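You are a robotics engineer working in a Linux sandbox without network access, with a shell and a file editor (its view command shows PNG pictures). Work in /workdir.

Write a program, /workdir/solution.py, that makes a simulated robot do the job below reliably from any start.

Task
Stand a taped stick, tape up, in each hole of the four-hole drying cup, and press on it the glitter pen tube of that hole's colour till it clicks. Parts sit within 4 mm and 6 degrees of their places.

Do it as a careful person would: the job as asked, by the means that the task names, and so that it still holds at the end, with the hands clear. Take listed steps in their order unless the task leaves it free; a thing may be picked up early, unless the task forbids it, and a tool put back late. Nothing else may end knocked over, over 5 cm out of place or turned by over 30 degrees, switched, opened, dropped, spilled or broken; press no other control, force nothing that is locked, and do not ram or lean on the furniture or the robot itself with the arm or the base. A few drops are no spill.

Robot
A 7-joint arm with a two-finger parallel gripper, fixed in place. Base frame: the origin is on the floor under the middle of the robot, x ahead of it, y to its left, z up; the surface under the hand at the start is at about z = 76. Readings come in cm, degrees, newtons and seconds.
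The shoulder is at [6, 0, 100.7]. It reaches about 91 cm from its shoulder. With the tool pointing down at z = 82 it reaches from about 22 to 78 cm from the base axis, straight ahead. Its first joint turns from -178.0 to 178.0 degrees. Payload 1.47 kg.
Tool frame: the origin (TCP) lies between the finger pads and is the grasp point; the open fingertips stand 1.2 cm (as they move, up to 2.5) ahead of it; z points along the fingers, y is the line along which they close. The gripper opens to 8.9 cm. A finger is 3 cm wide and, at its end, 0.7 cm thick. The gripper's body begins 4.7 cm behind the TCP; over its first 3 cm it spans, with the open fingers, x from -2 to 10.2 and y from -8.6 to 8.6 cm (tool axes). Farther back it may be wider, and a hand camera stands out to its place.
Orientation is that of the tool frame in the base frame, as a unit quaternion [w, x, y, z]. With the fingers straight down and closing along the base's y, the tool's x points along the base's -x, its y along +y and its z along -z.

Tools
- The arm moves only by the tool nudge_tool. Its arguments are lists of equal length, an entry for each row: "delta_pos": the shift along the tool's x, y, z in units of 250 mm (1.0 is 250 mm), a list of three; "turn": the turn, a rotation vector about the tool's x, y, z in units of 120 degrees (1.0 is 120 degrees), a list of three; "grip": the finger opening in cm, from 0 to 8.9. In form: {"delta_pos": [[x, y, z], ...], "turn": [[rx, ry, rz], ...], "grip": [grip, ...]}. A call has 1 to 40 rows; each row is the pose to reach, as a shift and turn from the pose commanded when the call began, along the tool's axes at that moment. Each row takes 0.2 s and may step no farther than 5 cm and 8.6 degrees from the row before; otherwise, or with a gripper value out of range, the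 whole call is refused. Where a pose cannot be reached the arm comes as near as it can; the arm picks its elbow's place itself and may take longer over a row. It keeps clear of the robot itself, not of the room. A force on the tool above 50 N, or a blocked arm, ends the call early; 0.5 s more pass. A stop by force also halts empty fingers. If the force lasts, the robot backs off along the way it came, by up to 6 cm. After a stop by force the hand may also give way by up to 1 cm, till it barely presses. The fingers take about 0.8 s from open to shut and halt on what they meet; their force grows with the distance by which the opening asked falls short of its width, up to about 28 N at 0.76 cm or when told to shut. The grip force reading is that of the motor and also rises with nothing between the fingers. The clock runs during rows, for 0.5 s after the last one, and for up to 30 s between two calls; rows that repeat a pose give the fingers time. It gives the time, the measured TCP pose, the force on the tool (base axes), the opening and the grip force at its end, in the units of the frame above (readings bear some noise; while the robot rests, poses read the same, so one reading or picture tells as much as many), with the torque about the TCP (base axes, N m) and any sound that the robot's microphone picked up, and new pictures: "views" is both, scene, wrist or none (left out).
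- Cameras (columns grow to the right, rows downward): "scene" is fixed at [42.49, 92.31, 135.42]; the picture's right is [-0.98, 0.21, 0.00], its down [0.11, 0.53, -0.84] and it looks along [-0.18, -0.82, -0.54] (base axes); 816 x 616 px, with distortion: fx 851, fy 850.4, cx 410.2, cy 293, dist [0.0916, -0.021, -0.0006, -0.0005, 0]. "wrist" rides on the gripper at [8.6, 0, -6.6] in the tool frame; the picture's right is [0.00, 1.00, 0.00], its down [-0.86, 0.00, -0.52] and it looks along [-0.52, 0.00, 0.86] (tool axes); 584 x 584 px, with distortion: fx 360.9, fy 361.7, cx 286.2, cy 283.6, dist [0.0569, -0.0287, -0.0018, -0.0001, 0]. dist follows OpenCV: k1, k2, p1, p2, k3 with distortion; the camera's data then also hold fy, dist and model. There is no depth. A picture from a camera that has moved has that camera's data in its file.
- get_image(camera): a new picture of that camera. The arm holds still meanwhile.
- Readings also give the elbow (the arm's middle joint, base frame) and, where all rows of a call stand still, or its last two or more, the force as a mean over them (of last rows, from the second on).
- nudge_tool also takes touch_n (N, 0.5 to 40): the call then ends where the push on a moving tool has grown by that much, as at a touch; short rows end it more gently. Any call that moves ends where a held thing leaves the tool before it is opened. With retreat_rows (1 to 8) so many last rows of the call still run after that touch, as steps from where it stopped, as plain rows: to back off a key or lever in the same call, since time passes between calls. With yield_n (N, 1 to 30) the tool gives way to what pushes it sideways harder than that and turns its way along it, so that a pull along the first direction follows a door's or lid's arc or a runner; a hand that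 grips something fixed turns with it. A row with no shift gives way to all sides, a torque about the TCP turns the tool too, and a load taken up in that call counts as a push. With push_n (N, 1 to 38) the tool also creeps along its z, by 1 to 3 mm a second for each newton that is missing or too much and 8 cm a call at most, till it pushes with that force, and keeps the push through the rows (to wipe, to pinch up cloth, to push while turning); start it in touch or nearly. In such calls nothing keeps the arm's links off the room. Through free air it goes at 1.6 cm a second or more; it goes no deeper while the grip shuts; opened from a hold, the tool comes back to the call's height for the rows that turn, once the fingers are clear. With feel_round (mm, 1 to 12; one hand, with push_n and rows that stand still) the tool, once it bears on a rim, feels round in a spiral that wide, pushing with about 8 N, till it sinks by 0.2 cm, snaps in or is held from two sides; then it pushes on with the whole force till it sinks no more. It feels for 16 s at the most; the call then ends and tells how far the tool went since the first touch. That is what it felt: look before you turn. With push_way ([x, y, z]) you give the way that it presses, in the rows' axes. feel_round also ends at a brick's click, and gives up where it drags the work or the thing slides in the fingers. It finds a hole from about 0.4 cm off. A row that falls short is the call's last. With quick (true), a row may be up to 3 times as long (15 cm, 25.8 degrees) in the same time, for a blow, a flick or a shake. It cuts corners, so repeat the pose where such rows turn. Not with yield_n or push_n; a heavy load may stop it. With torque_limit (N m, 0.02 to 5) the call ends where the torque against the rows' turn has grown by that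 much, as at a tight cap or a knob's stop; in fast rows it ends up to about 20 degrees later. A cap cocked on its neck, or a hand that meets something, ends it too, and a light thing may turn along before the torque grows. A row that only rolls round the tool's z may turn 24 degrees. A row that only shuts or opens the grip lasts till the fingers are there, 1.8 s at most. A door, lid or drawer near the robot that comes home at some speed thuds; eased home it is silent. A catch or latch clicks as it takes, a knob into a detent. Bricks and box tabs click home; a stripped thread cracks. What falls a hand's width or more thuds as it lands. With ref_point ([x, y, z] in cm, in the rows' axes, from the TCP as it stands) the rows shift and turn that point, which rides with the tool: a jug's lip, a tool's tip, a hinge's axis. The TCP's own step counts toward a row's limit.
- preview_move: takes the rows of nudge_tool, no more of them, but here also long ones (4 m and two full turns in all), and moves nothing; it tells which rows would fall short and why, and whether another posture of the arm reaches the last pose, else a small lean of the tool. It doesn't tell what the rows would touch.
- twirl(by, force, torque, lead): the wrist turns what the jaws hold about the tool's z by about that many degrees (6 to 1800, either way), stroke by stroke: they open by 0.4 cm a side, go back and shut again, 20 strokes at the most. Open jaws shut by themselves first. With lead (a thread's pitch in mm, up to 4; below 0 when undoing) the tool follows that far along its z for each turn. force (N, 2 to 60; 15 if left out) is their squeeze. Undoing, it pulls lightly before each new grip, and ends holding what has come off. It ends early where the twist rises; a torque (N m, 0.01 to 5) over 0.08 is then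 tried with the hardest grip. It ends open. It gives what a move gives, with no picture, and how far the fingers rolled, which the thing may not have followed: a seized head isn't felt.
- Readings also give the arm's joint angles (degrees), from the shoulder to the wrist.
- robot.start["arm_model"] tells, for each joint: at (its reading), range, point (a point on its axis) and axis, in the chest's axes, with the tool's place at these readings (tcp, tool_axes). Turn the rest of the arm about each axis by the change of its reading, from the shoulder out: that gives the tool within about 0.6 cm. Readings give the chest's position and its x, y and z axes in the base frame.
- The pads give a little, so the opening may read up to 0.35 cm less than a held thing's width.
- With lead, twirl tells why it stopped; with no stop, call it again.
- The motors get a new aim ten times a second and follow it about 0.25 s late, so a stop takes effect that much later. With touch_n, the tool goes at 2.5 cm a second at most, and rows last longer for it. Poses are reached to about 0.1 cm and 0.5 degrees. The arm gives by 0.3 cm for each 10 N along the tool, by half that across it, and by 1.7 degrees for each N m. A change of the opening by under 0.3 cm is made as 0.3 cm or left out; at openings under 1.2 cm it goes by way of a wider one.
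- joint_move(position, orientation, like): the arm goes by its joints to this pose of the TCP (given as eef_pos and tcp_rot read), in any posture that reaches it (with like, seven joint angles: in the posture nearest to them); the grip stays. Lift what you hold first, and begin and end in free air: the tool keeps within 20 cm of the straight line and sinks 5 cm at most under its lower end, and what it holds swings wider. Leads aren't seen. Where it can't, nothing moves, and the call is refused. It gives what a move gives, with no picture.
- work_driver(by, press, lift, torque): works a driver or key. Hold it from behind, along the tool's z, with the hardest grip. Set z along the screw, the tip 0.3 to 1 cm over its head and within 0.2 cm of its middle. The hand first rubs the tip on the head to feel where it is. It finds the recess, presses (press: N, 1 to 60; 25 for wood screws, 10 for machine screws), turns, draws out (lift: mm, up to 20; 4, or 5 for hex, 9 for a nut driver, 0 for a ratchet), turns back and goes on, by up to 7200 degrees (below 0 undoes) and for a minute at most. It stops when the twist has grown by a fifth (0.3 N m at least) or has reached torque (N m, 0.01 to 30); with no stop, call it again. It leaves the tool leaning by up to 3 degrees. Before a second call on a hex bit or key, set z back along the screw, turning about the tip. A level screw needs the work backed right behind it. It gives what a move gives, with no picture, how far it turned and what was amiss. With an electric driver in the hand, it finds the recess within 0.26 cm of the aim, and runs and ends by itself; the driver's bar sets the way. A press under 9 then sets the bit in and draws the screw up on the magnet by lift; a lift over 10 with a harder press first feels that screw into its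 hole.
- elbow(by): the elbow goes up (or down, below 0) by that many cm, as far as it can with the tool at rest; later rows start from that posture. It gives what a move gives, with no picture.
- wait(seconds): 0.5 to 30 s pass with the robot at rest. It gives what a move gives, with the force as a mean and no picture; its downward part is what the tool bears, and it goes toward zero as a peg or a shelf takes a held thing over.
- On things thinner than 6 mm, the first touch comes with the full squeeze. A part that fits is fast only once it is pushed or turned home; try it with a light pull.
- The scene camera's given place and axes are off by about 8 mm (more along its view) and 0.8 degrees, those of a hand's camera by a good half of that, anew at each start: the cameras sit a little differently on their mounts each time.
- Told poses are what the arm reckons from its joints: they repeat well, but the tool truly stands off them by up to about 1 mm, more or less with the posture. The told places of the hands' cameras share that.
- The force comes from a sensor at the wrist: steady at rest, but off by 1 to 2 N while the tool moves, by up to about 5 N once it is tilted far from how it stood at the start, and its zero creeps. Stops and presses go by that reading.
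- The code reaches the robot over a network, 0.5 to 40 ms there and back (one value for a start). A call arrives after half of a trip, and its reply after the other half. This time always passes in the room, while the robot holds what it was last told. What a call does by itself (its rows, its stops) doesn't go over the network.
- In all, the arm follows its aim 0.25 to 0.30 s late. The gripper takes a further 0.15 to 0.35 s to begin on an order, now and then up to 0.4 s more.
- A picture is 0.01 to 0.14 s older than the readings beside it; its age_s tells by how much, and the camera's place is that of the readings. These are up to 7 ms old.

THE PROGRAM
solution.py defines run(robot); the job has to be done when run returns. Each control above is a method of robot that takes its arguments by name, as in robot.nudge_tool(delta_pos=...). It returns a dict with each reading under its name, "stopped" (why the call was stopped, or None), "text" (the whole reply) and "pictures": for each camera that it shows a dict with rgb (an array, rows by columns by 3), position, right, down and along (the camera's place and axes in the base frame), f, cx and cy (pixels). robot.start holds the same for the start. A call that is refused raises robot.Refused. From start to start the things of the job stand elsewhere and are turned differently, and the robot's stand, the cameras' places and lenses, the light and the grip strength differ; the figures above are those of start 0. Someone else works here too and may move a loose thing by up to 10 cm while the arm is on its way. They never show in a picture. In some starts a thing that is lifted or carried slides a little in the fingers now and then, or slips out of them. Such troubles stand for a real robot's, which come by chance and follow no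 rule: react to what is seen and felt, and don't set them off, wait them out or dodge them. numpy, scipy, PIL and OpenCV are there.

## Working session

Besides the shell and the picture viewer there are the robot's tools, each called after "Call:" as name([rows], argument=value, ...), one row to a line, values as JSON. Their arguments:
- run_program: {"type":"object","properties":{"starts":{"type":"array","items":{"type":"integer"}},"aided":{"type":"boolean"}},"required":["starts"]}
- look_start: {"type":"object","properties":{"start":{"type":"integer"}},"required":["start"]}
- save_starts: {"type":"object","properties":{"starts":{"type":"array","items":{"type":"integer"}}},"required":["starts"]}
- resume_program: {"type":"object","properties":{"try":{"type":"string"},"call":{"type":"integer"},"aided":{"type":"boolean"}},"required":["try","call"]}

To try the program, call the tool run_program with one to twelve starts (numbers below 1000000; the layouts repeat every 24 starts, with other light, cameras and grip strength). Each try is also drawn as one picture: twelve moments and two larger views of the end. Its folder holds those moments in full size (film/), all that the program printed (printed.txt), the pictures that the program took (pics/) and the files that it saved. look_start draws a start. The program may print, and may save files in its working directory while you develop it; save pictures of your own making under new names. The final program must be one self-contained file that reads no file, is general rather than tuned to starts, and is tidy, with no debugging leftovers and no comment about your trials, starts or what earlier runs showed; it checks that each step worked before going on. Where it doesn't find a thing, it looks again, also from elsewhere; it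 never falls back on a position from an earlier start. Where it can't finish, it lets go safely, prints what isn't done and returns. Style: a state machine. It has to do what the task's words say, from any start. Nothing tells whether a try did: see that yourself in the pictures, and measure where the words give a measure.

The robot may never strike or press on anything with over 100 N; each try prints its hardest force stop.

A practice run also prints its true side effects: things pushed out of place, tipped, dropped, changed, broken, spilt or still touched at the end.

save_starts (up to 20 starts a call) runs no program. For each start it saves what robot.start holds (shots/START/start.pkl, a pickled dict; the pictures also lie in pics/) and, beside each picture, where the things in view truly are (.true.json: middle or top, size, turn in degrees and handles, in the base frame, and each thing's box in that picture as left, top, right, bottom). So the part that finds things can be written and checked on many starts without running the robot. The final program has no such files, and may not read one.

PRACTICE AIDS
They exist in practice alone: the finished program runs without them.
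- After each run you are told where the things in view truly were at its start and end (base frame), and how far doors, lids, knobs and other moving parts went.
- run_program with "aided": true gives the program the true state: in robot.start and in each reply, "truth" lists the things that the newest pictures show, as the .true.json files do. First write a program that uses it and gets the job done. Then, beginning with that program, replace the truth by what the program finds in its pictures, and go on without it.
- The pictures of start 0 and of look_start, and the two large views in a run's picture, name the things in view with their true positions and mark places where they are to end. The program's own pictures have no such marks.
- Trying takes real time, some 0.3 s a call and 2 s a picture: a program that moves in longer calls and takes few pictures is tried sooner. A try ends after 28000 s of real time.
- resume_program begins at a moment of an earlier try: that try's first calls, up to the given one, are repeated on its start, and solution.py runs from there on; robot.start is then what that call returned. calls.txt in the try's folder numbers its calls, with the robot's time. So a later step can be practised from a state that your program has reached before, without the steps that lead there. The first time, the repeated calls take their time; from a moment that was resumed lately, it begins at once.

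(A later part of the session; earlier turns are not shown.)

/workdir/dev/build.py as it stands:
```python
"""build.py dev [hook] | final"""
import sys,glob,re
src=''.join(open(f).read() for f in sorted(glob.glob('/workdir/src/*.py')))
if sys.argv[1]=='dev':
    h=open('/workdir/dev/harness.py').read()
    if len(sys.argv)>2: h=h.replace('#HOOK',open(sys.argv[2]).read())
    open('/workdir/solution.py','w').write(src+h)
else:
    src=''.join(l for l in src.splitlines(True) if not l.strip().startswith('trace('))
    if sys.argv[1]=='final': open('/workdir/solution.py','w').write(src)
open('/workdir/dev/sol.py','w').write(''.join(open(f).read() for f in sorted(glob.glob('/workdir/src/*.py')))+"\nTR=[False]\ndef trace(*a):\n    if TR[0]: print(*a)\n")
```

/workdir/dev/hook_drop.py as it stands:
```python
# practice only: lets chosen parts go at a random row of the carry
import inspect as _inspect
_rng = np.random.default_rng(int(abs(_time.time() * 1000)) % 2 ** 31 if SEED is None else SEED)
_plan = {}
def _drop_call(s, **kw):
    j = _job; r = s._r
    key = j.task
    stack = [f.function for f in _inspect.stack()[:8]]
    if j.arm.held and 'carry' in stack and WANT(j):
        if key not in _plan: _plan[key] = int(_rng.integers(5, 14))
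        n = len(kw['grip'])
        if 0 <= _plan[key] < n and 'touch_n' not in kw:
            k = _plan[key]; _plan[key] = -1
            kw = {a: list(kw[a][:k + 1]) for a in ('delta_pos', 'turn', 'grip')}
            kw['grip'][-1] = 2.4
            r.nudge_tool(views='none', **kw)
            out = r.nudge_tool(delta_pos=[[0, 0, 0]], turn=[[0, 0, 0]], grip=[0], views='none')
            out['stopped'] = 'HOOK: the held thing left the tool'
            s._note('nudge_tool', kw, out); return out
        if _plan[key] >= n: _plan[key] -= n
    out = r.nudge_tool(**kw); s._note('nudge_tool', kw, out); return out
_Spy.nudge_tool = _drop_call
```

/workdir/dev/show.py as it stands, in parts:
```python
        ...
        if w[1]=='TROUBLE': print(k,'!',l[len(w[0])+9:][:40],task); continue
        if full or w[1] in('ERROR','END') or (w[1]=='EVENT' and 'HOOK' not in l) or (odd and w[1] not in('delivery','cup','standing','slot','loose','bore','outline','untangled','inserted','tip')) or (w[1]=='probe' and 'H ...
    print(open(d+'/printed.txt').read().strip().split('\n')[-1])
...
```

```bash
cd /workdir && cat src/b_vision.py
```

```text
# ---------------------------------------------------------------- pictures

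class Optics:
    """What is learnt about the wrist camera: its offset on the mount, and its black and white."""

    def __init__(self):
        self.mount = np.zeros(6)
        self.black, self.white = np.zeros(3), np.full(3, 255.0)


class View:
    """One picture, with the camera's model and the pixels that the fingers do not hide."""

    def __init__(self, reply, camera, optics):
        picture = reply["pictures"][camera]
        self.rgb = cv2.GaussianBlur(picture["rgb"].astype(np.float32), (0, 0), 0.6)
        self.told_pos = np.array(picture["position"], float)
        self.told_rot = Rotation.from_matrix(
            np.column_stack([picture["right"], picture["down"], picture["along"]])).as_matrix()
        self.matrix = np.array([[picture["f"], 0, picture["cx"]],
                                [0, picture.get("fy", picture["f"]), picture["cy"]], [0, 0, 1.0]])
        self.dist = np.array(picture.get("dist", np.zeros(5)), float)
        self.apply(optics)
        self.cup = None
        self.free = np.zeros(self.rgb.shape[:2], np.float32)
        self.free[2:-2, 2:-2] = 1
        if camera == "wrist":
            pos, rot = pose_of(reply)
            for box in corners(hand_boxes(reply["width"])[:8]):
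                self.blank(pos + box @ rot.T, 9)

    def blank(self, points, border):
        hull = cv2.convexHull(self.project(points).astype(np.int32))
        cv2.fillConvexPoly(self.free, hull, 0)
        cv2.polylines(self.free, [hull], True, 0, border)

    def allow_for(self, rods, cup):
        """From now on leave out the pixels on some rods, and the points behind the cup."""
        self.cup = cup
        for rod in rods:
            self.blank(outline(self, rod)[0], 5)

    def place(self, mount):
        self.pos = self.told_pos + self.told_rot @ mount[:3]
        self.rot = self.told_rot @ turn(mount[3:], 1.0)

    def apply(self, optics):
        """Colours become (red against cyan, yellow against blue, lightness), with the lid as white."""
        self.place(optics.mount)
        r, g, b = np.moveaxis(100 * (self.rgb - optics.black) / (optics.white - optics.black), -1, 0)
        self.colour = np.dstack([r - (g + b) / 2, 0.866 * (g - b), (r + g + b) / 3]).astype(np.float32)

    def project(self, points):
        c = (points - self.pos) @ self.rot
        x, y = np.moveaxis(np.clip(c[..., :2] / np.maximum(c[..., 2:], 1e-3), -1.5, 1.5), -1, 0)
        k1, k2, p1, p2, k3 = self.dist
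        r2 = x * x + y * y
        gain = 1 + r2 * (k1 + r2 * (k2 + r2 * k3))
        bent = np.stack([x * gain + 2 * p1 * x * y + p2 * (r2 + 2 * x * x),
                         y * gain + 2 * p2 * x * y + p1 * (r2 + 2 * y * y)], -1)
        return bent * self.matrix.diagonal()[:2] + self.matrix[:2, 2]

    def on_plane(self, pixels, z):
        xy = cv2.undistortPoints(pixels.reshape(-1, 1, 2), self.matrix, self.dist).reshape(-1, 2)
        rays = np.c_[xy, np.ones(len(xy))] @ self.rot.T
        return self.pos + rays * (z - self.pos[2]) / rays[:, 2:]

    def sees(self, pixels):
        return sample(self.free, pixels) > 0.99

    def locate(self, points):
        """The pixels of points in space, and whether nothing known hides them."""
        pixels = self.project(points)
        if self.cup is None:
            return pixels, self.sees(pixels)
        sight = self.pos - points
        under_lid = (LID - points[..., 2]) / sight[..., 2]
        nearest = ((self.cup - points) * sight)[..., :2].sum(-1) / ((sight[..., :2] ** 2).sum(-1) + 1e-6)
        passing = points + np.minimum(np.maximum(nearest, 0), under_lid)[..., None] * sight
        return pixels, self.sees(pixels) & ((under_lid < 0) | (flat_distance(passing, self.cup) > CUP_RADIUS))


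def pose_of(reply):
    w, x, y, z = reply["tcp_rot"]
    return np.array(reply["eef_pos"], float), Rotation.from_quat([x, y, z, w]).as_matrix()


def sample(image, pixels):
    flat = pixels.reshape(-1, 2).astype(np.float32)
    width = 512 if len(flat) > 512 else max(len(flat), 1)
    padded = np.concatenate([flat, np.zeros((width - len(flat) % width, 2), np.float32)])
    values = cv2.remap(image, padded.reshape(-1, width, 2), None, cv2.INTER_LINEAR,
                       borderMode=cv2.BORDER_REPLICATE)
    return values.reshape(-1, *image.shape[2:])[:len(flat)].reshape(pixels.shape[:-1] + image.shape[2:])


def tint(colour, hue, spread, chroma):
    """0 to 1: how clearly a colour lies within a spread of a hue."""
    near = np.clip((spread - np.abs(wrap(bearing(colour) - hue))) / 8 + 0.5, 0, 1)
    return near * np.clip(np.hypot(colour[..., 0], colour[..., 1]) / chroma - 0.5, 0, 1)


def colour_at(views, points):
    """The median colour of some points, over the views that show them."""
    colours = np.concatenate([sample(view.colour, pixels)[seen] for view in views for pixels, seen in [view.locate(points)]])
    return np.median(colours, 0) if len(colours) else np.zeros(3)


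def plan_view(views, points):
    """The colours of a level grid, as a median over views, which leaves out what stands above it."""
    layers = np.sort([np.where(view.sees(pixels)[..., None], sample(view.colour, pixels), np.inf)
                      for view in views for pixels in [view.project(points)]], 0)
    count = np.isfinite(layers).sum(0, keepdims=True)
    middle = sum(np.take_along_axis(layers, np.maximum(k, 0), 0)[0] for k in ((count - 1) // 2, count // 2)) / 2
    return np.where(count[0] > 0, middle, 0)


def support(masks, points):
    """The mean of (view, mask) pairs at points in space; low where few views show a point."""
    total = count = 0
    for view, mask in masks:
        pixels, seen = view.locate(points)
        total, count = total + seen * sample(mask, pixels), count + seen
    return total / np.maximum(count, 2.8)


def peaks(score, points, count, apart):
    """Indices of the best scores that lie apart from each other."""
    score, found = score.copy(), []
    for _ in range(count):
        found.append(np.unravel_index(score.argmax(), score.shape))
        score[flat_distance(points, points[found[-1]]) < apart] = -np.inf
    return found


# ---------------------------------------------------------------- finding the cup

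def holes_of(cup, circle=HOLE_CIRCLE):
    """The four holes of a cup (x, y, yaw)."""
    return level(cup, LID) + circle * heading(cup[2] + 90.0 * np.arange(4))


def cup_candidates(view, centre, half):
    """Places where a white disc with four darker rings shows, the likeliest first."""
    step, yaws = 0.3, np.arange(0, 90, 10.0)
    points, patch = grid(centre, half, step, LID), grid((0, 0), 5.4, step, LID)
    pixels, whiteness = view.project(points), view.rgb.min(2)
    plan = np.where(view.sees(pixels), sample(whiteness, pixels), np.percentile(whiteness, 10))
    scores = []
    for yaw in yaws:
        model = (flat_distance(patch, np.zeros(2)) < CUP_RADIUS).astype(np.float32)
        model[flat_distance(patch[:, :, None], holes_of((0, 0, yaw))).min(-1) < RING_RADIUS] = -0.5
        scores.append(cv2.matchTemplate(plan.astype(np.float32), cv2.GaussianBlur(model, (0, 0), 0.7),
                                        cv2.TM_CCOEFF_NORMED))
    scores, rim = np.array(scores), len(patch) // 2
    points, best = points[rim:-rim, rim:-rim], scores.max(0)
    return [np.array([*points[i][:2], yaws[scores[:, i[0], i[1]].argmax()]])
            for i in peaks(best, points, 3, 4.0) if best[i] > 0.4]


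def ring_edges(view, holes, reach):
    """Pixels on the outer edges of the rings, and the ring that each belongs to."""
    spokes, radii = heading(np.arange(0, 360, 7.5)), RING_RADIUS + np.arange(-reach - 0.1, reach + 0.101, 0.025)
    pixels = view.project(holes[:, None, None] + spokes[:, None] * radii[:, None])
    whiteness = sample(view.rgb, pixels).min(-1)
    rise = whiteness[..., 8:] - whiteness[..., :-8]
    peak = rise.max(-1)
    weight = np.maximum(rise - peak[..., None] / 2, 0)
    weight *= np.abs(np.arange(rise.shape[-1]) - rise.argmax(-1)[..., None]) < 8
    radius = weight @ radii[4:-4] / np.maximum(weight.sum(-1), 1e-6)
    good = view.sees(pixels).all(-1) & (peak > np.maximum(np.percentile(peak, 85, 1, keepdims=True) / 2, 12))
    return np.nonzero(good)[0], view.project((holes[:, None] + spokes * radius[..., None])[good])


CupFit = namedtuple("CupFit", "cup edges share")


def fit_cup(view, cup, stiffness=(0.02, 0.02, 0.005, 2.0, 1.0)):
    """Fit the rings near a guess. The share is that of all ring edges which were seen and agree."""
    guess = x = np.array([*cup, HOLE_CIRCLE, RING_RADIUS])
    for reach in (0.45, 0.3, 0.2):
        edges = ring, pixels = ring_edges(view, holes_of(x, x[3]), reach)
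        if len(ring) < 12:
            return CupFit(cup, edges, 0.0)
        points = view.on_plane(pixels, LID)
        fit = least_squares(
            lambda x: np.r_[flat_distance(points, holes_of(x, x[3])[ring]) - x[4], (x - guess) * stiffness],
            x, loss="cauchy", f_scale=0.04, x_scale=[1, 1, 20, 1, 1])
        x = fit.x
    return CupFit(x[:3], edges, (np.abs(fit.fun[:-5]) < 0.08).sum() / 192)


def detect_cup(view, centre, half):
    loose = (0, 0, 0, 0.1, 0.1)
    fits = [fit_cup(view, cup, loose) for cup in cup_candidates(view, centre, half)]
    return max(fits, key=lambda fit: fit.share, default=CupFit(None, None, 0.0))


def ring_order(views, cup):
    """For each colour of RING_HUES, the number of the hole that has it."""
    rim = heading(np.arange(0, 360, 15.0))
    hues = np.array([bearing(colour_at(views, hole + rim)) for hole in holes_of(cup)])
    cost = wrap(np.array(list(RING_HUES.values()))[:, None] - hues) ** 2
    return dict(zip(RING_HUES, linear_sum_assignment(cost)[1]))


def calibrate(views, fits):
    """The camera's offset on its mount and the cup's pose that explain all views, and the worst misfit."""
    def misfits(x):
        for view, fit in zip(views, fits):
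            view.place(x[:6])
            ring, pixels = fit.edges
            ring = (ring + int(round((fit.cup[2] - fits[0].cup[2]) / 90))) % 4
            yield flat_distance(view.on_plane(pixels, LID + x[9]), holes_of(x[6:9])[ring]) - x[10]

    x = least_squares(lambda x: np.concatenate([0.3 * x[:6], 2.0 * x[9:10], *misfits(x)]),
                      np.r_[np.zeros(6), fits[0].cup, 0, RING_RADIUS],
                      loss="soft_l1", f_scale=0.05, x_scale=[1] * 8 + [20, 1, 1]).x
    return x[:6], x[6:9], max(np.median(np.abs(errors)) for errors in misfits(x))


# ---------------------------------------------------------------- finding sticks and tubes

def find_blocks(views, centre, z):
    """Wooden rectangles of the blocks' size on a darker ground, the likeliest first."""
    step, yaws = 0.3, np.arange(0, 180, 3.0)
    points, patch = grid(centre, 48, step, z), grid((0, 0), 10.8, step, 0)
    wood = np.clip(plan_view(views, points) @ heading(WOOD_HUE) / 25, 0, 1).astype(np.float32)
    scores = []
    for yaw in yaws:
        outside = (np.abs(patch @ heading(yaw + np.array([0, 90.0])).T) - BLOCK_HALF).max(-1)
        cover = np.clip(0.5 - outside / step, 0, 1)
        inner, outer = cover * (outside > -2), (1 - cover) * (outside < 1.2)
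        scores.append(cv2.filter2D(wood, -1, (inner / inner.sum() - outer / outer.sum()).astype(np.float32)))
    scores = np.array(scores)
    best = scores.max(0)
    return [Block(points[i], yaws[scores[:, i[0], i[1]].argmax()])
            for i in peaks(best, points, 3, 9.0) if best[i] > 0.4]


def outline(view, rod):
    """Points round a rod's silhouette, their distances from its tip, and their normals in the picture."""
    kind, sight = rod.kind, unit(rod.middle - view.pos)
    side = unit(np.cross(rod.axis, sight))
    lengthwise = np.cross(sight, side)                      # toward the top, as the camera sees it
    across = np.cross(side, rod.axis) * np.sign(np.cross(side, rod.axis) @ lengthwise)
    arc = heading(np.linspace(0, 180, 13))[:, :2]
    rim, rim_normals = arc @ np.array([side, across]), arc @ np.array([side, lengthwise])
    along = np.linspace(0, kind.length - ROUNDING, 58)[1:-1]
    spine = rod.tip + along[:, None] * rod.axis
    flank = np.where(along > kind.length - TAPE_LENGTH, kind.radius, kind.tip_radius)[:, None] * side
    crown = rod.top - ROUNDING * rod.axis + (kind.radius - ROUNDING) * rim + ROUNDING * rim_normals
    points = np.r_[spine + flank, crown, (spine - flank)[::-1], rod.tip - kind.tip_radius * rim]
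    pixels = view.project(points)
    normals = unit((np.roll(pixels, -1, 0) - np.roll(pixels, 1, 0))[:, ::-1] * [1, -1])
    normals *= np.sign((normals * (pixels - pixels.mean(0))).sum())
    return points, np.r_[along, np.full(13, kind.length), along[::-1], np.zeros(13)], normals


def edge_strength(view, pixels, normals, half_at):
    jump = np.linalg.norm(sample(view.rgb, pixels + 1.3 * normals) - sample(view.rgb, pixels - 1.3 * normals), axis=-1)
    return jump / (jump + half_at)


def best_shift(score, reach):
    """The level shift, up to a reach, that scores best, and its score."""
    best = np.zeros(3)
    for half, step in ((reach, 0.06), (0.06, 0.015)):
        shifts = grid(best, half, step, 0).reshape(-1, 3)
        scores = score(shifts)
        best = shifts[scores.argmax()]
    return best, scores.max()


def fit_standing(views, rod, reach):
    """Shift an upright rod so that the outline of its upper part lies on edges."""
    parts = []
    for view in views:
        points, along, normals = outline(view, rod)
        used = (along > rod.kind.length - TAPE_LENGTH) & view.sees(view.project(points))
        if used.sum() >= 10:
            parts.append((view, points[used], normals[used], np.where(along[used] == rod.kind.length, 2.0, 1.0)))
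    if not parts:
        return rod
    shift, _ = best_shift(lambda shifts: np.mean(
        [np.average(edge_strength(view, view.project(points + shifts[:, None]), normals, 30), 1, weights)
         for view, points, normals, weights in parts], 0), reach)
    return rod.moved(shift)


def hue_of(views, rod):
    return bearing(colour_at(views, rod.top - np.linspace(0, 2.5, 8)[:, None] * rod.axis))


def stands_out(views, rod):
    """0 to 1: how clearly the top of a rod shows, in most views, as a stripe of its own colour."""
    spine = rod.top - np.linspace(0.4, 5.0 if rod.kind is TUBE else TAPE_LENGTH - 0.3, 20)[:, None] * rod.axis
    scores = []
    for view in views:
        pixels, seen = view.locate(spine)
        edge = view.project(spine + rod.kind.radius * unit(np.cross(rod.axis, rod.top - view.pos))) - pixels
        inside = np.mean([sample(view.colour, pixels + share * edge) for share in (-0.5, 0, 0.5)], 0)
        jump = np.min([np.linalg.norm(inside - sample(view.colour, pixels + side * (edge + 2 * unit(edge))), axis=-1)
                       for side in (1, -1)], 0)
        if seen.sum() >= 8:
            scores.append((jump / (jump + 8) * tint(inside, rod.hue, 25, 8))[seen].mean())
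    return np.median(scores) if scores else 0.0


def seen_standing(views, rod, reach):
    """The rod where it stands within a reach of its expected place, or None."""
    rod = fit_standing(views, rod, reach)
    trace("standing", rod.top, stands_out(views, rod), hue_of(views, rod), rod.hue)
    return rod if stands_out(views, rod) > (0.3 if len(views) == 1 else 0.5) else None


def find_stock(views, kind, centre):
    """The block that holds the most parts of a kind, and those parts; the block is None if none shows."""
    stocks = [(None, [])]
    for block in find_blocks(views, centre, kind.block_top):
        rods = [fit_standing(views, Rod(kind, level(block.centre + slot * heading(block.yaw), kind.stock_top)), 0.6)
                for slot in SLOTS]
        rods = [Rod(kind, rod.top, hue=hue_of(views, rod)) for rod in rods]
        rods = [rod for rod in rods if (abs(wrap(rod.hue - TAPE_HUE)) < 22) == (kind is STICK)]
        trace("slots", kind.name, block.centre, np.array([stands_out(views, rod) for rod in rods]))
        stocks.append((block, [rod for rod in rods if stands_out(views, rod) > 0.6]))
    return max(stocks, key=lambda stock: len(stock[1]))


def name_colours(tubes, hues):
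    """Give the tubes their colours; hues holds the colours to look for and the hue to expect of each."""
    gaps = np.abs(wrap(np.array(list(hues.values()))[:, None] - [tube.hue for tube in tubes]))
    return [Rod(TUBE, tubes[k].top, UP, list(hues)[i], tubes[k].hue)
            for i, k in zip(*linear_sum_assignment(gaps ** 2)) if gaps[i, k] < 28]


def fit_held_tip(views, rod, reach):
    """Swing an upright held rod about its top till its tip lies on edges that all views share."""
    last = views[-1]
    points, along, normals = outline(last, rod)
    used = along < 4.0
    swing, end = 1 - along[used, None] / rod.kind.length, along[used] == 0

    def score(shifts):
        pixels = last.project(points[used] + shifts[:, None] * swing)
        strength = np.min([edge_strength(view, pixels, normals[used], 20) for view in views], 0)
        return 0.6 * strength[:, end].mean(1) + 0.4 * strength[:, ~end].mean(1) - 0.15 * (shifts ** 2).sum(1)

    shift, best = best_shift(score, reach)
    trace("tip", shift, best, last.project(rod.tip), last.locate(rod.tip)[1])
    return rod.at(rod.top, rod.top - rod.tip - shift) if best > 0.25 and last.locate(rod.tip)[1] else rod


# ---------------------------------------------------------------- finding a part that has fallen

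def looks_like(colour, rod):
    """0 to 1: whether colours could belong to this part."""
    if rod.kind is TUBE:
        return tint(colour, rod.hue, 22, 8)
    chroma, light = np.hypot(colour[..., 0], colour[..., 1]), colour[..., 2]
    white = np.clip((light - 28) / 10, 0, 1) * np.clip((0.45 * light - chroma) / 6, 0, 1)
    return np.maximum(white, tint(colour, TAPE_HUE, 25, 15))


def tone(view):
    """The colours of a view in a form that shade and exposure hardly change."""
    light = np.maximum(view.colour[..., 2:] + 10, 5)
    return np.dstack([view.colour[..., :2] / light, 0.12 * np.log(light)])


def find_fallen(before, views, rod, centre):
    """The rod, lying any way, where its colour shows in the views but did not before; and a score."""
    near = np.ones((5, 5), np.uint8)
    masks = [(view, looks_like(view.colour, rod).astype(np.float32)) for view in views]
    tones = [(tone(view), cv2.erode(tone(old), near), cv2.dilate(tone(old), near)) for view, old in zip(views, before)]

    def evidence(points):
        total = count = 0
        for (view, mask), old, (now, low, high) in zip(masks, before, tones):
            (pixels, seen), (old_pixels, seen_before) = view.locate(points), old.locate(points)
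            seen, colour = seen & seen_before, sample(now, pixels)
            change = np.linalg.norm(colour - np.clip(colour, sample(low, old_pixels), sample(high, old_pixels)), axis=-1)
            total, count = total + seen * sample(mask, pixels) * np.clip(change / 0.06 - 0.6, 0, 1), count + seen
        return total / np.maximum(count, 2.8)

    length, floor = rod.kind.length, TABLE + rod.kind.tip_radius
    ground = grid(centre, 42, 0.4, 0).reshape(-1, 3)
    ground = ground[flat_distance(ground, SHOULDER) > 32]
    layers = (ground + z * UP for z in np.arange(floor, LID + 15, 0.6))
    cloud = np.concatenate([layer[support(masks, layer) > 0.5] for layer in layers])
    cloud = cloud[evidence(cloud) > 0.4] if len(cloud) else cloud
    if len(cloud) < 5:
        return rod, 0.0
    a, b = cloud[np.random.default_rng(0).integers(len(cloud), size=(2, 60000))]
    usable = np.argsort(np.abs(np.linalg.norm(b - a, axis=1) - 0.7 * length) // 3, kind="stable")[:2000]
    count = int(2 * length)
    lines = ((a + b) / 2)[usable, None] + unit(b - a)[usable, None] * np.linspace(-length, length, 2 * count + 1)[:, None]
    aside = 1.6 * heading(bearing(b - a) + 90)[usable, None]
    narrow = evidence(lines) - np.minimum(evidence(lines + aside), evidence(lines - aside))
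    sums = np.cumsum(np.where(lines[..., 2] > TABLE - 0.3, narrow, -1), 1)
    borne = np.minimum(lines[:, count:, 2], lines[:, 1:1 - count, 2]) < STICK.block_top + 2
    borne |= flat_distance((lines[:, count:] + lines[:, :-count]) / 2, centre) < CUP_RADIUS + 2
    score = borne * (sums[:, count:] - sums[:, :-count]) / count
    line, start = np.unravel_index(score.argmax(), score.shape)
    ends = sorted([lines[line, start + 1], lines[line, start + count]], key=lambda end: end[2])
    return rod.through(*ends), score.max()


def fit_rod(views, rod, reach):
    """Move a rod freely in space till its outline lies on edges and its inside has its colour."""
    likeness = [looks_like(view.colour, rod).astype(np.float32) for view in views]

    def score(tip_shifts, top_shifts):
        total = count = 0
        for view, like in zip(views, likeness):
            points, along, normals = outline(view, rod)
            share = along[:, None] / rod.kind.length
            used = view.locate(points)[1]
            pixels = view.project((points + tip_shifts[:, None] * (1 - share) + top_shifts[:, None] * share)[:, used])
            inside = sample(like, pixels - 2.0 * normals[used])
            total += (edge_strength(view, pixels, normals[used], 30) * (0.3 + 0.7 * inside)).sum(1)
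            count += used.sum()
        return total / max(count, 1)

    best = 0.0
    for half in (reach, reach / 2, reach / 4, reach / 8, reach / 16):
        across = grid((0, 0), half, half / 5, 0).reshape(-1, 3) @ rod.axes.T
        slide, still = np.linspace(-2 * half, 2 * half, 41)[:, None] * rod.axis, np.zeros_like(across)
        for tip_shifts, top_shifts in ((across, across), (across, still), (still, across), (across, -across), (slide, slide)):
            scores = score(tip_shifts, top_shifts)
            k, best = scores.argmax(), scores.max()
            rod = rod.through(rod.tip + tip_shifts[k], rod.top + top_shifts[k])
    return rod, best


def top_first(views, rod):
    """The rod with its ends named rightly: a stick's top is taped, and a tube's tip shows a dark bore."""
    turned = rod.reversed()
    if rod.kind is STICK:
        tape = [(view, tint(view.colour, TAPE_HUE, 25, 15).astype(np.float32)) for view in views]
        return max(rod, turned, key=lambda way: support(tape, way.points()[-4:-1]).sum())
    if abs(rod.axis[2]) > 0.4:
        return max(rod, turned, key=lambda way: way.axis[2])
    return max(rod, turned, key=lambda way: bore_score(views, way))


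def bore_score(views, rod):
    """How clearly a dark spot shows in the face of a tube's tip, in the view that faces it best."""
    view = max(views, key=lambda view: unit(rod.tip - view.pos) @ rod.axis)
    strength = view.colour @ heading(rod.hue)
    strength = (strength / np.median(sample(strength, view.project(rod.points()[2:8])))).astype(np.float32)
    ring = heading(np.arange(0, 360, 22.5)) @ rod.axes.T
    centres = rod.tip + grid((0, 0), 0.3, 0.03, 0).reshape(-1, 3)[:, ::-1] @ rod.axes.T
    rim, bore = (sample(strength, view.project(centres[:, None] + radius * ring)) for radius in (0.52, 0.2))
    trace("bore", unit(rod.tip - view.pos) @ rod.axis, (rim.mean(1) - bore.mean(1)).max())
    return (rim.mean(1) - bore.mean(1)).max()


def bare_places(views, rod, centre):
    """The rod laid flat in each place where the dark table is bare all round it, the nearest first."""
    dark = [(view, ((view.colour[..., 2] < 42) & (flat_distance(view.colour, UP) < 10)).astype(np.float32)) for view in views]
    middles = grid(centre, 30, 2.5, TABLE).reshape(-1, 3)
    patch = np.array(list(product(np.linspace(-1, 1, 15) * (rod.kind.length / 2 + 1.5), np.linspace(-3, 3, 5), [0])))
    places = [rod.at(middle + rod.kind.tip_radius * UP + rod.kind.length / 2 * heading(azimuth), heading(azimuth))
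              for azimuth in np.arange(0, 360, 20.0)
              for middle in middles[support(dark, middles[:, None] + patch @ turn(UP, azimuth).T).min(1) > 0.6]]
    return sorted(places, key=lambda place: flat_distance(place.top, rod.top) + flat_distance(place.tip, rod.tip))
```

```bash
cd /workdir && cat src/c_arm.py src/d_scene.py; cat dev/harness.py; cat dev/mk.sh
```

```text
# ---------------------------------------------------------------- the arm

class Arm:
    """Straight moves in the base frame. It keeps the commanded pose and the part that it holds."""

    def __init__(self, robot):
        self.robot, self.reply, self.optics = robot, robot.start, Optics()
        self.pos, self.rot = pose_of(self.reply)
        self.grip = min(self.reply["width"], WIDE_OPEN)
        self.held = None        # a Rod in the tool frame

    @property
    def measured(self):
        return pose_of(self.reply)[0]

    @property
    def push(self):
        """How hard the tool presses down."""
        return self.reply["contact_force"][2]

    def heard(self, *sounds):
        lines = [line for line in self.reply["text"].splitlines() if line.startswith("heard")]
        return any(sound in line for line in lines for sound in sounds)

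    def held_now(self):
        """The held part in the base frame."""
        return self.held.moved(self.measured, self.rot)

    def hold(self, rod):
        """Note a part, given in the base frame, as held."""
        self.held = rod.moved(-self.measured).moved(rot=self.rot.T)

    def rows(self, poses):
        return {"delta_pos": [(self.rot.T @ (p - self.pos) / 25).tolist() for p, _ in poses],
                "turn": [(Rotation.from_matrix(self.rot.T @ r).as_rotvec(degrees=True) / 120).tolist()
                         for _, r in poses],
                "grip": [float(self.grip)] * len(poses)}

    def move(self, pos=None, rot=None, grip=None, step=None, rest=0, via=(), **options):
        """Go straight to a pose, then rest for some rows. Tells whether nothing stopped the move."""
        goal = (self.pos if pos is None else pos, self.rot if rot is None else rot)
        self.grip = self.grip if grip is None else grip
        step, turn_step = (step or 2.5, 5.0) if self.held else (step or 4.0, 7.0)
        poses = path([(self.pos, self.rot), *via, goal], step, turn_step) + [goal] * rest
        options.setdefault("views", "none")
        for first in range(0, len(poses), 36):
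            batch = poses[first:first + 36]
            self.reply = self.robot.nudge_tool(**self.rows(batch), **options)
            self.settle(batch)
            if self.reply["stopped"]:
                return False
        return True

    def settle(self, poses):
        """Take over the pose that a call ended in, and notice a part that has slipped out."""
        pos, rot = pose_of(self.reply)
        self.pos, self.rot = poses[-1]
        if self.reply["stopped"]:
            self.pos, self.rot = pos, min(poses, key=lambda pose: np.linalg.norm(pose[0] - pos))[1]
        elif np.linalg.norm(self.reply["contact_force"]) < 4 and np.linalg.norm(pos - self.pos) > 0.3:
            self.pos = pos
        if Rotation.from_matrix(rot.T @ self.rot).magnitude() > np.radians(1.2):
            self.rot = rot
        if self.held and (self.reply["width"] < 0.3 or "left the tool" in (self.reply["stopped"] or "")):
            self.held = None
            raise Trouble("the part slipped out of the fingers")

    def reach(self, pos, rot=None, **options):
        """A move through free air, which has to arrive."""
        if not self.move(pos, rot, **options) or np.linalg.norm(self.measured - pos) > 1.5:
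            raise Trouble("the hand did not get to its place")

    def follow(self, poses):
        """Go through poses in free air, unless the hand is at the last one already."""
        pos, rot = poses[-1]
        if np.linalg.norm(pos - self.pos) > 0.05 or not np.allclose(rot, self.rot, atol=0.005):
            self.reach(pos, rot, via=poses[1:-1])

    def rise(self, z):
        self.follow(column(self.pos, self.rot, max(z, self.pos[2])))

    def lift_elbow(self):
        if self.reply["elbow"][2] < LOWEST_ELBOW + 8:
            self.reply = self.robot.elbow(by=20)

    def untangle(self):
        """Where the joints have wound up, go high above the things and back to the usual posture."""
        joints, azimuth = np.array(self.reply["joint angles"]), azimuth_of(self.pos)
        if abs(joints[0] - azimuth) < 80 and np.abs(joints[[2, 4]]).max() < 100 and abs(joints[6]) < 165:
            return
        z = max(self.pos[2], OVERHEAD + (20 if self.held else 7))
        pos, rot = level(SHOULDER + 42 * heading(azimuth), z), frame(azimuth)
        self.move(pos, rot, via=column(self.pos, self.rot, z)[1:])
        if self.pos[2] > z - 4:
            trace("untangle", joints)
            self.reply = self.robot.joint_move(
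                position=pos.tolist(), orientation=np.roll(Rotation.from_matrix(rot).as_quat(), 1).tolist(),
                like=[float(azimuth), *USUAL_JOINTS])
            self.settle([(pos, rot)])
            trace("untangled", self.reply["joint angles"], self.reply["eef_pos"], self.reply["stopped"])

    def look(self):
        self.move(rest=2, views="wrist")
        return View(self.reply, "wrist", self.optics)

    def let_go(self):
        """Open the fingers just enough to free what is between them."""
        self.held = None
        self.move(grip=self.reply["width"] + 1.2)


# ---------------------------------------------------------------- what stands where, and where the hand fits

class Scene:
    def __init__(self):
        self.cup, self.hole_number = None, {}
        self.hues = dict(RING_HUES)     # of the tubes
        self.blocks = {}                # kind -> Block
        self.loose = []                 # parts that are not in the cup yet
        self.placed = set()             # tasks that are done

    def hole(self, colour):
        return holes_of(self.cup)[self.hole_number[colour]]

    def home(self, task):
        """A part as it stands when its task is done."""
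        kind, colour = task
        top = level(self.hole(colour), kind.mouth - kind.depth + kind.length)
        return Rod(STICK, top) if kind is STICK else Rod(TUBE, top, UP, colour, self.hues[colour])

    def rods(self):
        return self.loose + [self.home(task) for task in self.placed]

    def missing(self):
        """A likeness of each part whose place is not known."""
        known = [rod.colour for rod in self.rods()]
        sticks = [self.home(task) for task in TASKS if task.kind is STICK][known.count(None):]
        return sticks + [self.home(task) for task in TASKS if task.kind is TUBE and task.colour not in known]

    def ground(self, point):
        """The height of the table, block or lid under a point."""
        if flat_distance(point, self.cup) < CUP_RADIUS:
            return LID
        for block in self.blocks.values():
            if (np.abs(heading(block.yaw + np.array([0, 90.0])) @ (point - block.centre)) < BLOCK_HALF).all():
                return block.centre[2]
        return TABLE

    def settled(self, rod):
        """A fallen rod with each end that is about on the ground put right on it."""
        ends = [(end, self.ground(end) + rod.kind.tip_radius) for end in (rod.tip, rod.top)]
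        return rod.through(*[level(end, z) if abs(end[2] - z) < 0.55 else end for end, z in ends])

    def obstacles(self, spare):
        """Balls (x, y, z, radius) that fill out everything on the table but one part."""
        clouds = [(rod.points(), rod.kind.radius) for rod in self.rods() if rod is not spare]
        if self.cup is not None:
            ring, centre = heading(np.arange(0, 360, 12.0)), level(self.cup, 0)
            clouds += [(centre + z * UP + (CUP_RADIUS - 0.5) * ring, 0.5) for z in np.arange(LID - 0.5, TABLE, -0.9)]
            clouds += [(centre + (LID - 0.5) * UP + radius * ring, 0.5) for radius in (1.0, 2.6)]
        for kind, block in self.blocks.items():
            axes = heading(block.yaw + np.array([0, 90.0]))
            spots = np.array(list(product(np.linspace(-1, 1, 17), np.linspace(-1, 1, 7)))) * (BLOCK_HALF - 0.4)
            clouds.append((block.centre - 0.5 * UP + spots @ axes, 0.5))
            if kind is TUBE:
                clouds += [(block.centre + SLOTS[:, None] * axes[0] + z * UP, 0.4) for z in (1.2, PEG_HEIGHT - 0.4)]
        return np.concatenate([np.c_[cloud, np.full(len(cloud), r)] for cloud, r in clouds] + [np.zeros((1, 4))])

    def clearance(self, poses, width, held=None, spare=None):
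        """The least gap that the hand, the forearm and a held part leave to the table and the things."""
        balls, boxes = self.obstacles(spare), hand_boxes(width)
        extremes = np.concatenate([corners(boxes).reshape(-1, 3)] + ([held.points()] if held else []))
        least = np.inf
        for pos, rot in poses:
            local = (balls[:, :3] - pos) @ rot
            beyond = np.maximum(boxes[:, None, 0] - local, local - boxes[:, None, 1])
            gaps = (np.linalg.norm(np.maximum(beyond, 0), axis=-1) + np.minimum(beyond.max(-1), 0)).min(0)
            wrist = pos - WRIST_BACK * rot[:, 2]
            elbow = level((wrist + SHOULDER) / 2, max(wrist[2], LOWEST_ELBOW))
            gaps = np.minimum(gaps, distance_to_line(balls[:, :3], wrist, elbow) - FOREARM_RADIUS)
            if held:
                gaps = np.minimum(gaps, distance_to_line(local, held.tip, held.top) - held.kind.radius)
            least = min(least, (gaps - balls[:, 3]).min(), (extremes @ rot[2]).min() + pos[2] - TABLE)
        return least

    def room(self, poses, width, held=None, spare=None):
        """The clearance up to what is ample; below zero where a pose is out of reach."""
        lowest = min((corners(hand_boxes(width)) @ rot[2]).min() + pos[2] - TABLE for pos, rot in poses)
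        if lowest < 0 or not all(in_reach(*pose) for pose in poses):
            return -1.0
        return min(self.clearance(poses, width, held, spare), 0.6)

    def plan_top_grasp(self, rod, width):
        """The hold and the azimuth with which to take a standing part, or None."""
        def merit(hold, swing):
            azimuth = azimuth_of(rod.top) + swing
            looks = [(rod.top - back * heading(azimuth) + above * UP, frame(azimuth)) for back, above in PICK_LOOKS]
            return self.room(looks + [rod.grasp(hold, azimuth)], width, spare=rod) - abs(swing) / 600

        for hold in TOP_HOLDS:
            swing = max(np.arange(-135, 136, 15.0), key=partial(merit, hold))
            trace("room", hold.ahead, merit(hold, swing), swing)
            if merit(hold, swing) > 0:
                return hold, azimuth_of(rod.top) + swing
        return None

    def side_grasp(self, rod, hold, width, spare):
        """The tool's pose for a hold on a fallen part, if the hand has room for it."""
        def merit(roll):
            pos, rot = rod.grasp(hold, roll)
            poses = [(pos - back * rot[:, 2], rot) for back in (0.45, 2.0, 4.0, SIDE_APPROACH)]
            return self.room(poses, width, spare=spare) - min(abs(roll), 50) / 200

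        rolls = (0, 4, 8, 15, 30, 45) + ((70, 100, 130, 160) if abs(rod.axis[2]) > 0.4 else ())
        roll = max((sign * roll for roll in rolls for sign in (1, -1)), key=merit)
        return rod.grasp(hold, roll) if merit(roll) > 0.2 else None

    def plan_side_grasp(self, rod, task):
        """A way to take a fallen part so that it can go straight into its place, or None."""
        width = 2 * rod.kind.radius + 1.1
        depths = ((50, 0.5), (75, 1.0), (90, 1.2), (90, 1.7), (90, shallowest(rod.kind, 90)))
        for down, (lean, ahead) in product((1.6, 4.6, 3.0, 6.0, 7.5, 9.0), depths):
            pose = self.side_grasp(rod, Hold(lean, ahead, down), width, rod)
            if pose and self.plan_delivery(rod.moved(-pose[0]).moved(rot=pose[1].T), task, rod):
                trace("side grasp", lean, ahead, down)
                return Grasp(*pose, width, rod)
        return None

    def plan_fetch(self, rod, places):
        """A way to take a fallen part anyhow, so as to lay it in one of some places; or None.

        Where the hand cannot stand square to the part, the closing fingers turn it by a skew.
        """
        kind = rod.kind
        downs = kind.length / 2 + np.array([0, 1, -1, 2, -2, 2.7, -2.7]) * kind.length / 5.6
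        for skew, lean, down, way in product((0, 17, -17, 32, -32), (90, 115, 130, 142), downs, (1, -1)):
            width = (2 * kind.radius + 2 * PAD_HALF * np.sin(np.radians(abs(skew)))) / np.cos(np.radians(skew)) + 1.1
            swung = (rod if way > 0 else rod.reversed()).swung(skew, down)
            pose = self.side_grasp(swung, Hold(lean, shallowest(kind, lean), down), width, rod)
            if pose and (skew == 0 or self.gap_round(swung, rod) > 0):
                grasp = Grasp(*pose, width, swung if way > 0 else swung.reversed())
                if self.plan_lay_down(grasp, places, rod):
                    trace("fetch", skew, lean, down, way)
                    return grasp
        return None

    def plan_lay_down(self, grasp, places, spare):
        """The tool's pose that lays a grasped part in the first of some places that suits, or None."""
        for place in places:
            change = place.axes @ grasp.rod.axes.T
            pos, rot = place.top + change @ (grasp.pos - grasp.rod.top), change @ grasp.rot
            poses = [(pos + rise * UP, rot) for rise in (1, 4, 8)]
            if abs(twist(pos, rot)) < 150 and self.room(poses, grasp.width, spare=spare) > 0.5:
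                return pos, rot
        return None

    def handy_places(self, places, spare):
        """The first few of some places for a lying part from which it is easy to take."""
        easy = Hold(90, shallowest(spare.kind, 90), 1.6)
        return list(islice((place for place in places if self.side_grasp(place, easy, 5.0, spare)), 40))

    def gap_round(self, rod, spare):
        balls = self.obstacles(spare)
        return (distance_to_line(balls[:, :3], rod.tip, rod.top) - balls[:, 3]).min() - rod.kind.radius

    def plan_delivery(self, held, task, spare=None, favoured=0.0):
        """The tool's azimuth and the side of the cup from which to bring in a held part, or None."""
        if not 0 < lean_of(held) < 100:
            return None
        hole, centre, kind = self.hole(task.colour), level(self.cup, LID), task.kind
        sides = [bearing(block.centre - centre) for block in [self.blocks.get(kind)] if block] + [bearing(hole - centre)]
        lowest = max(kind.mouth - kind.depth, LID + 2.4 - kind.length + held.top @ held.axis)
        width = 2 * kind.radius + 1.2

        def merit(option):
            swing, side = option
            rot = frame(azimuth_of(hole) + swing, lean_of(held))
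            above = level(hole, carry_height(kind)) - rot @ held.tip
            coming = [(above + step * heading(side), rot) for step in (0, 1.5, 3)]
            going = [(level(hole, z) - rot @ held.tip, rot) for z in np.linspace(carry_height(kind), lowest, 4)]
            room = min(self.room(coming, width, held, spare), self.room(going, width, spare=spare))
            return room - abs(swing - favoured) / 600 - 0.1 * (side != sides[0])

        swing, side = best = max(product(np.arange(-120, 121, 15.0), sides), key=merit)
        trace("delivery", swing, sides.index(side), merit(best))
        return (azimuth_of(hole) + swing, side, lowest) if merit(best) > 0.1 else None


def shallowest(kind, lean):
    """How far ahead of the TCP a part lies when the fingertips all but touch what it rests on."""
    s, c = np.sin(np.radians(lean)), np.cos(np.radians(lean))
    return FINGERTIP + (PAD_HALF * abs(c) - kind.tip_radius + 0.1) / s


def lean_of(held):
    """The tool's lean at which a held part stands upright."""
    return np.degrees(np.arctan2(held.axis[0], -held.axis[2]))


def carry_height(kind):
    """Where a part's tip travels, over the sticks in the cup."""
    return TUBE.mouth + (1.5 if kind is STICK else 2.2)




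# ======== development harness ========
import pickle as _pickle, traceback as _tb, time as _time
np.set_printoptions(precision=2, suppress=True, linewidth=200)
_out = open('out.txt', 'w'); _log = []
def _fmt(a):
    if isinstance(a, (float, np.floating)): return '%.2f' % a
    return str(a).replace('np.float64', '').replace('np.float32', '').replace('array', '')
def trace(*a):
    _out.write('%d ' % (len(_log) - 1) + ' '.join(_fmt(x) for x in a) + '\n'); _out.flush()
class _Spy:
    def __init__(s, robot):
        s._r = robot; s.start = robot.start; s.Refused = robot.Refused; s._note('start', {}, robot.start)
    def _note(s, name, kw, r):
        c = dict(r); c['pictures'] = {k: dict(p, rgb=cv2.imencode('.png', p['rgb'])[1].tobytes()) for k, p in r.get('pictures', {}).items()}
        c['_kw'] = {k: v for k, v in kw.items() if k not in ('delta_pos', 'turn', 'grip')}
        _log.append((name, c))
        h = [l for l in r['text'].split('\n') if l.startswith('heard')]
        if (r.get('stopped') and 'touch_n' not in kw) or (h and 'snap' not in h[0]): trace('EVENT', r.get('stopped'), h, r.get('eef_pos'))
    def __getattr__(s, name):
        def call(**kw):
            _before(s, name, kw)
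            r = getattr(s._r, name)(**kw); s._note(name, kw, r); return r
        return call
def _before(spy, name, kw): pass
def _make(spy): return Job(spy)
#HOOK
def run(robot):
    global _job
    spy = _Spy(robot); t0 = _time.process_time()
    try:
        _job = _make(spy); _job.run()
    except Exception as e:
        trace('ERROR', _tb.format_exc()); print('ERROR', repr(e))
    finally:
        trace('END clock', _log[-1][1].get('clock'), 'cpu', _time.process_time() - t0)
        _pickle.dump(_log, open('log.pkl', 'wb'))
#!/bin/bash
# mk.sh 'WANT expression'
cd /workdir
{ echo "SEED = None"; echo "def WANT(j): return $1"; cat dev/hook_drop.py; } > /tmp/h.py
python dev/build.py dev /tmp/h.py
```

```bash
cd /workdir && sed -i "s/'inserted','tip')/'inserted','tip','slots','room')/" dev/show.py && python dev/build.py dev && tail -5 solution.py && ls runs | tail -5 && df -h /workdir | tail -1
```

```text
    except Exception as e:
        trace('ERROR', _tb.format_exc()); print('ERROR', repr(e))
    finally:
        trace('END clock', _log[-1][1].get('clock'), 'cpu', _time.process_time() - t0)
        _pickle.dump(_log, open('log.pkl', 'wb'))
015_start14
016_start12
016_start14
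016_start15
016_start9
/dev/vda        252G  5.4G   76G   7% /
```

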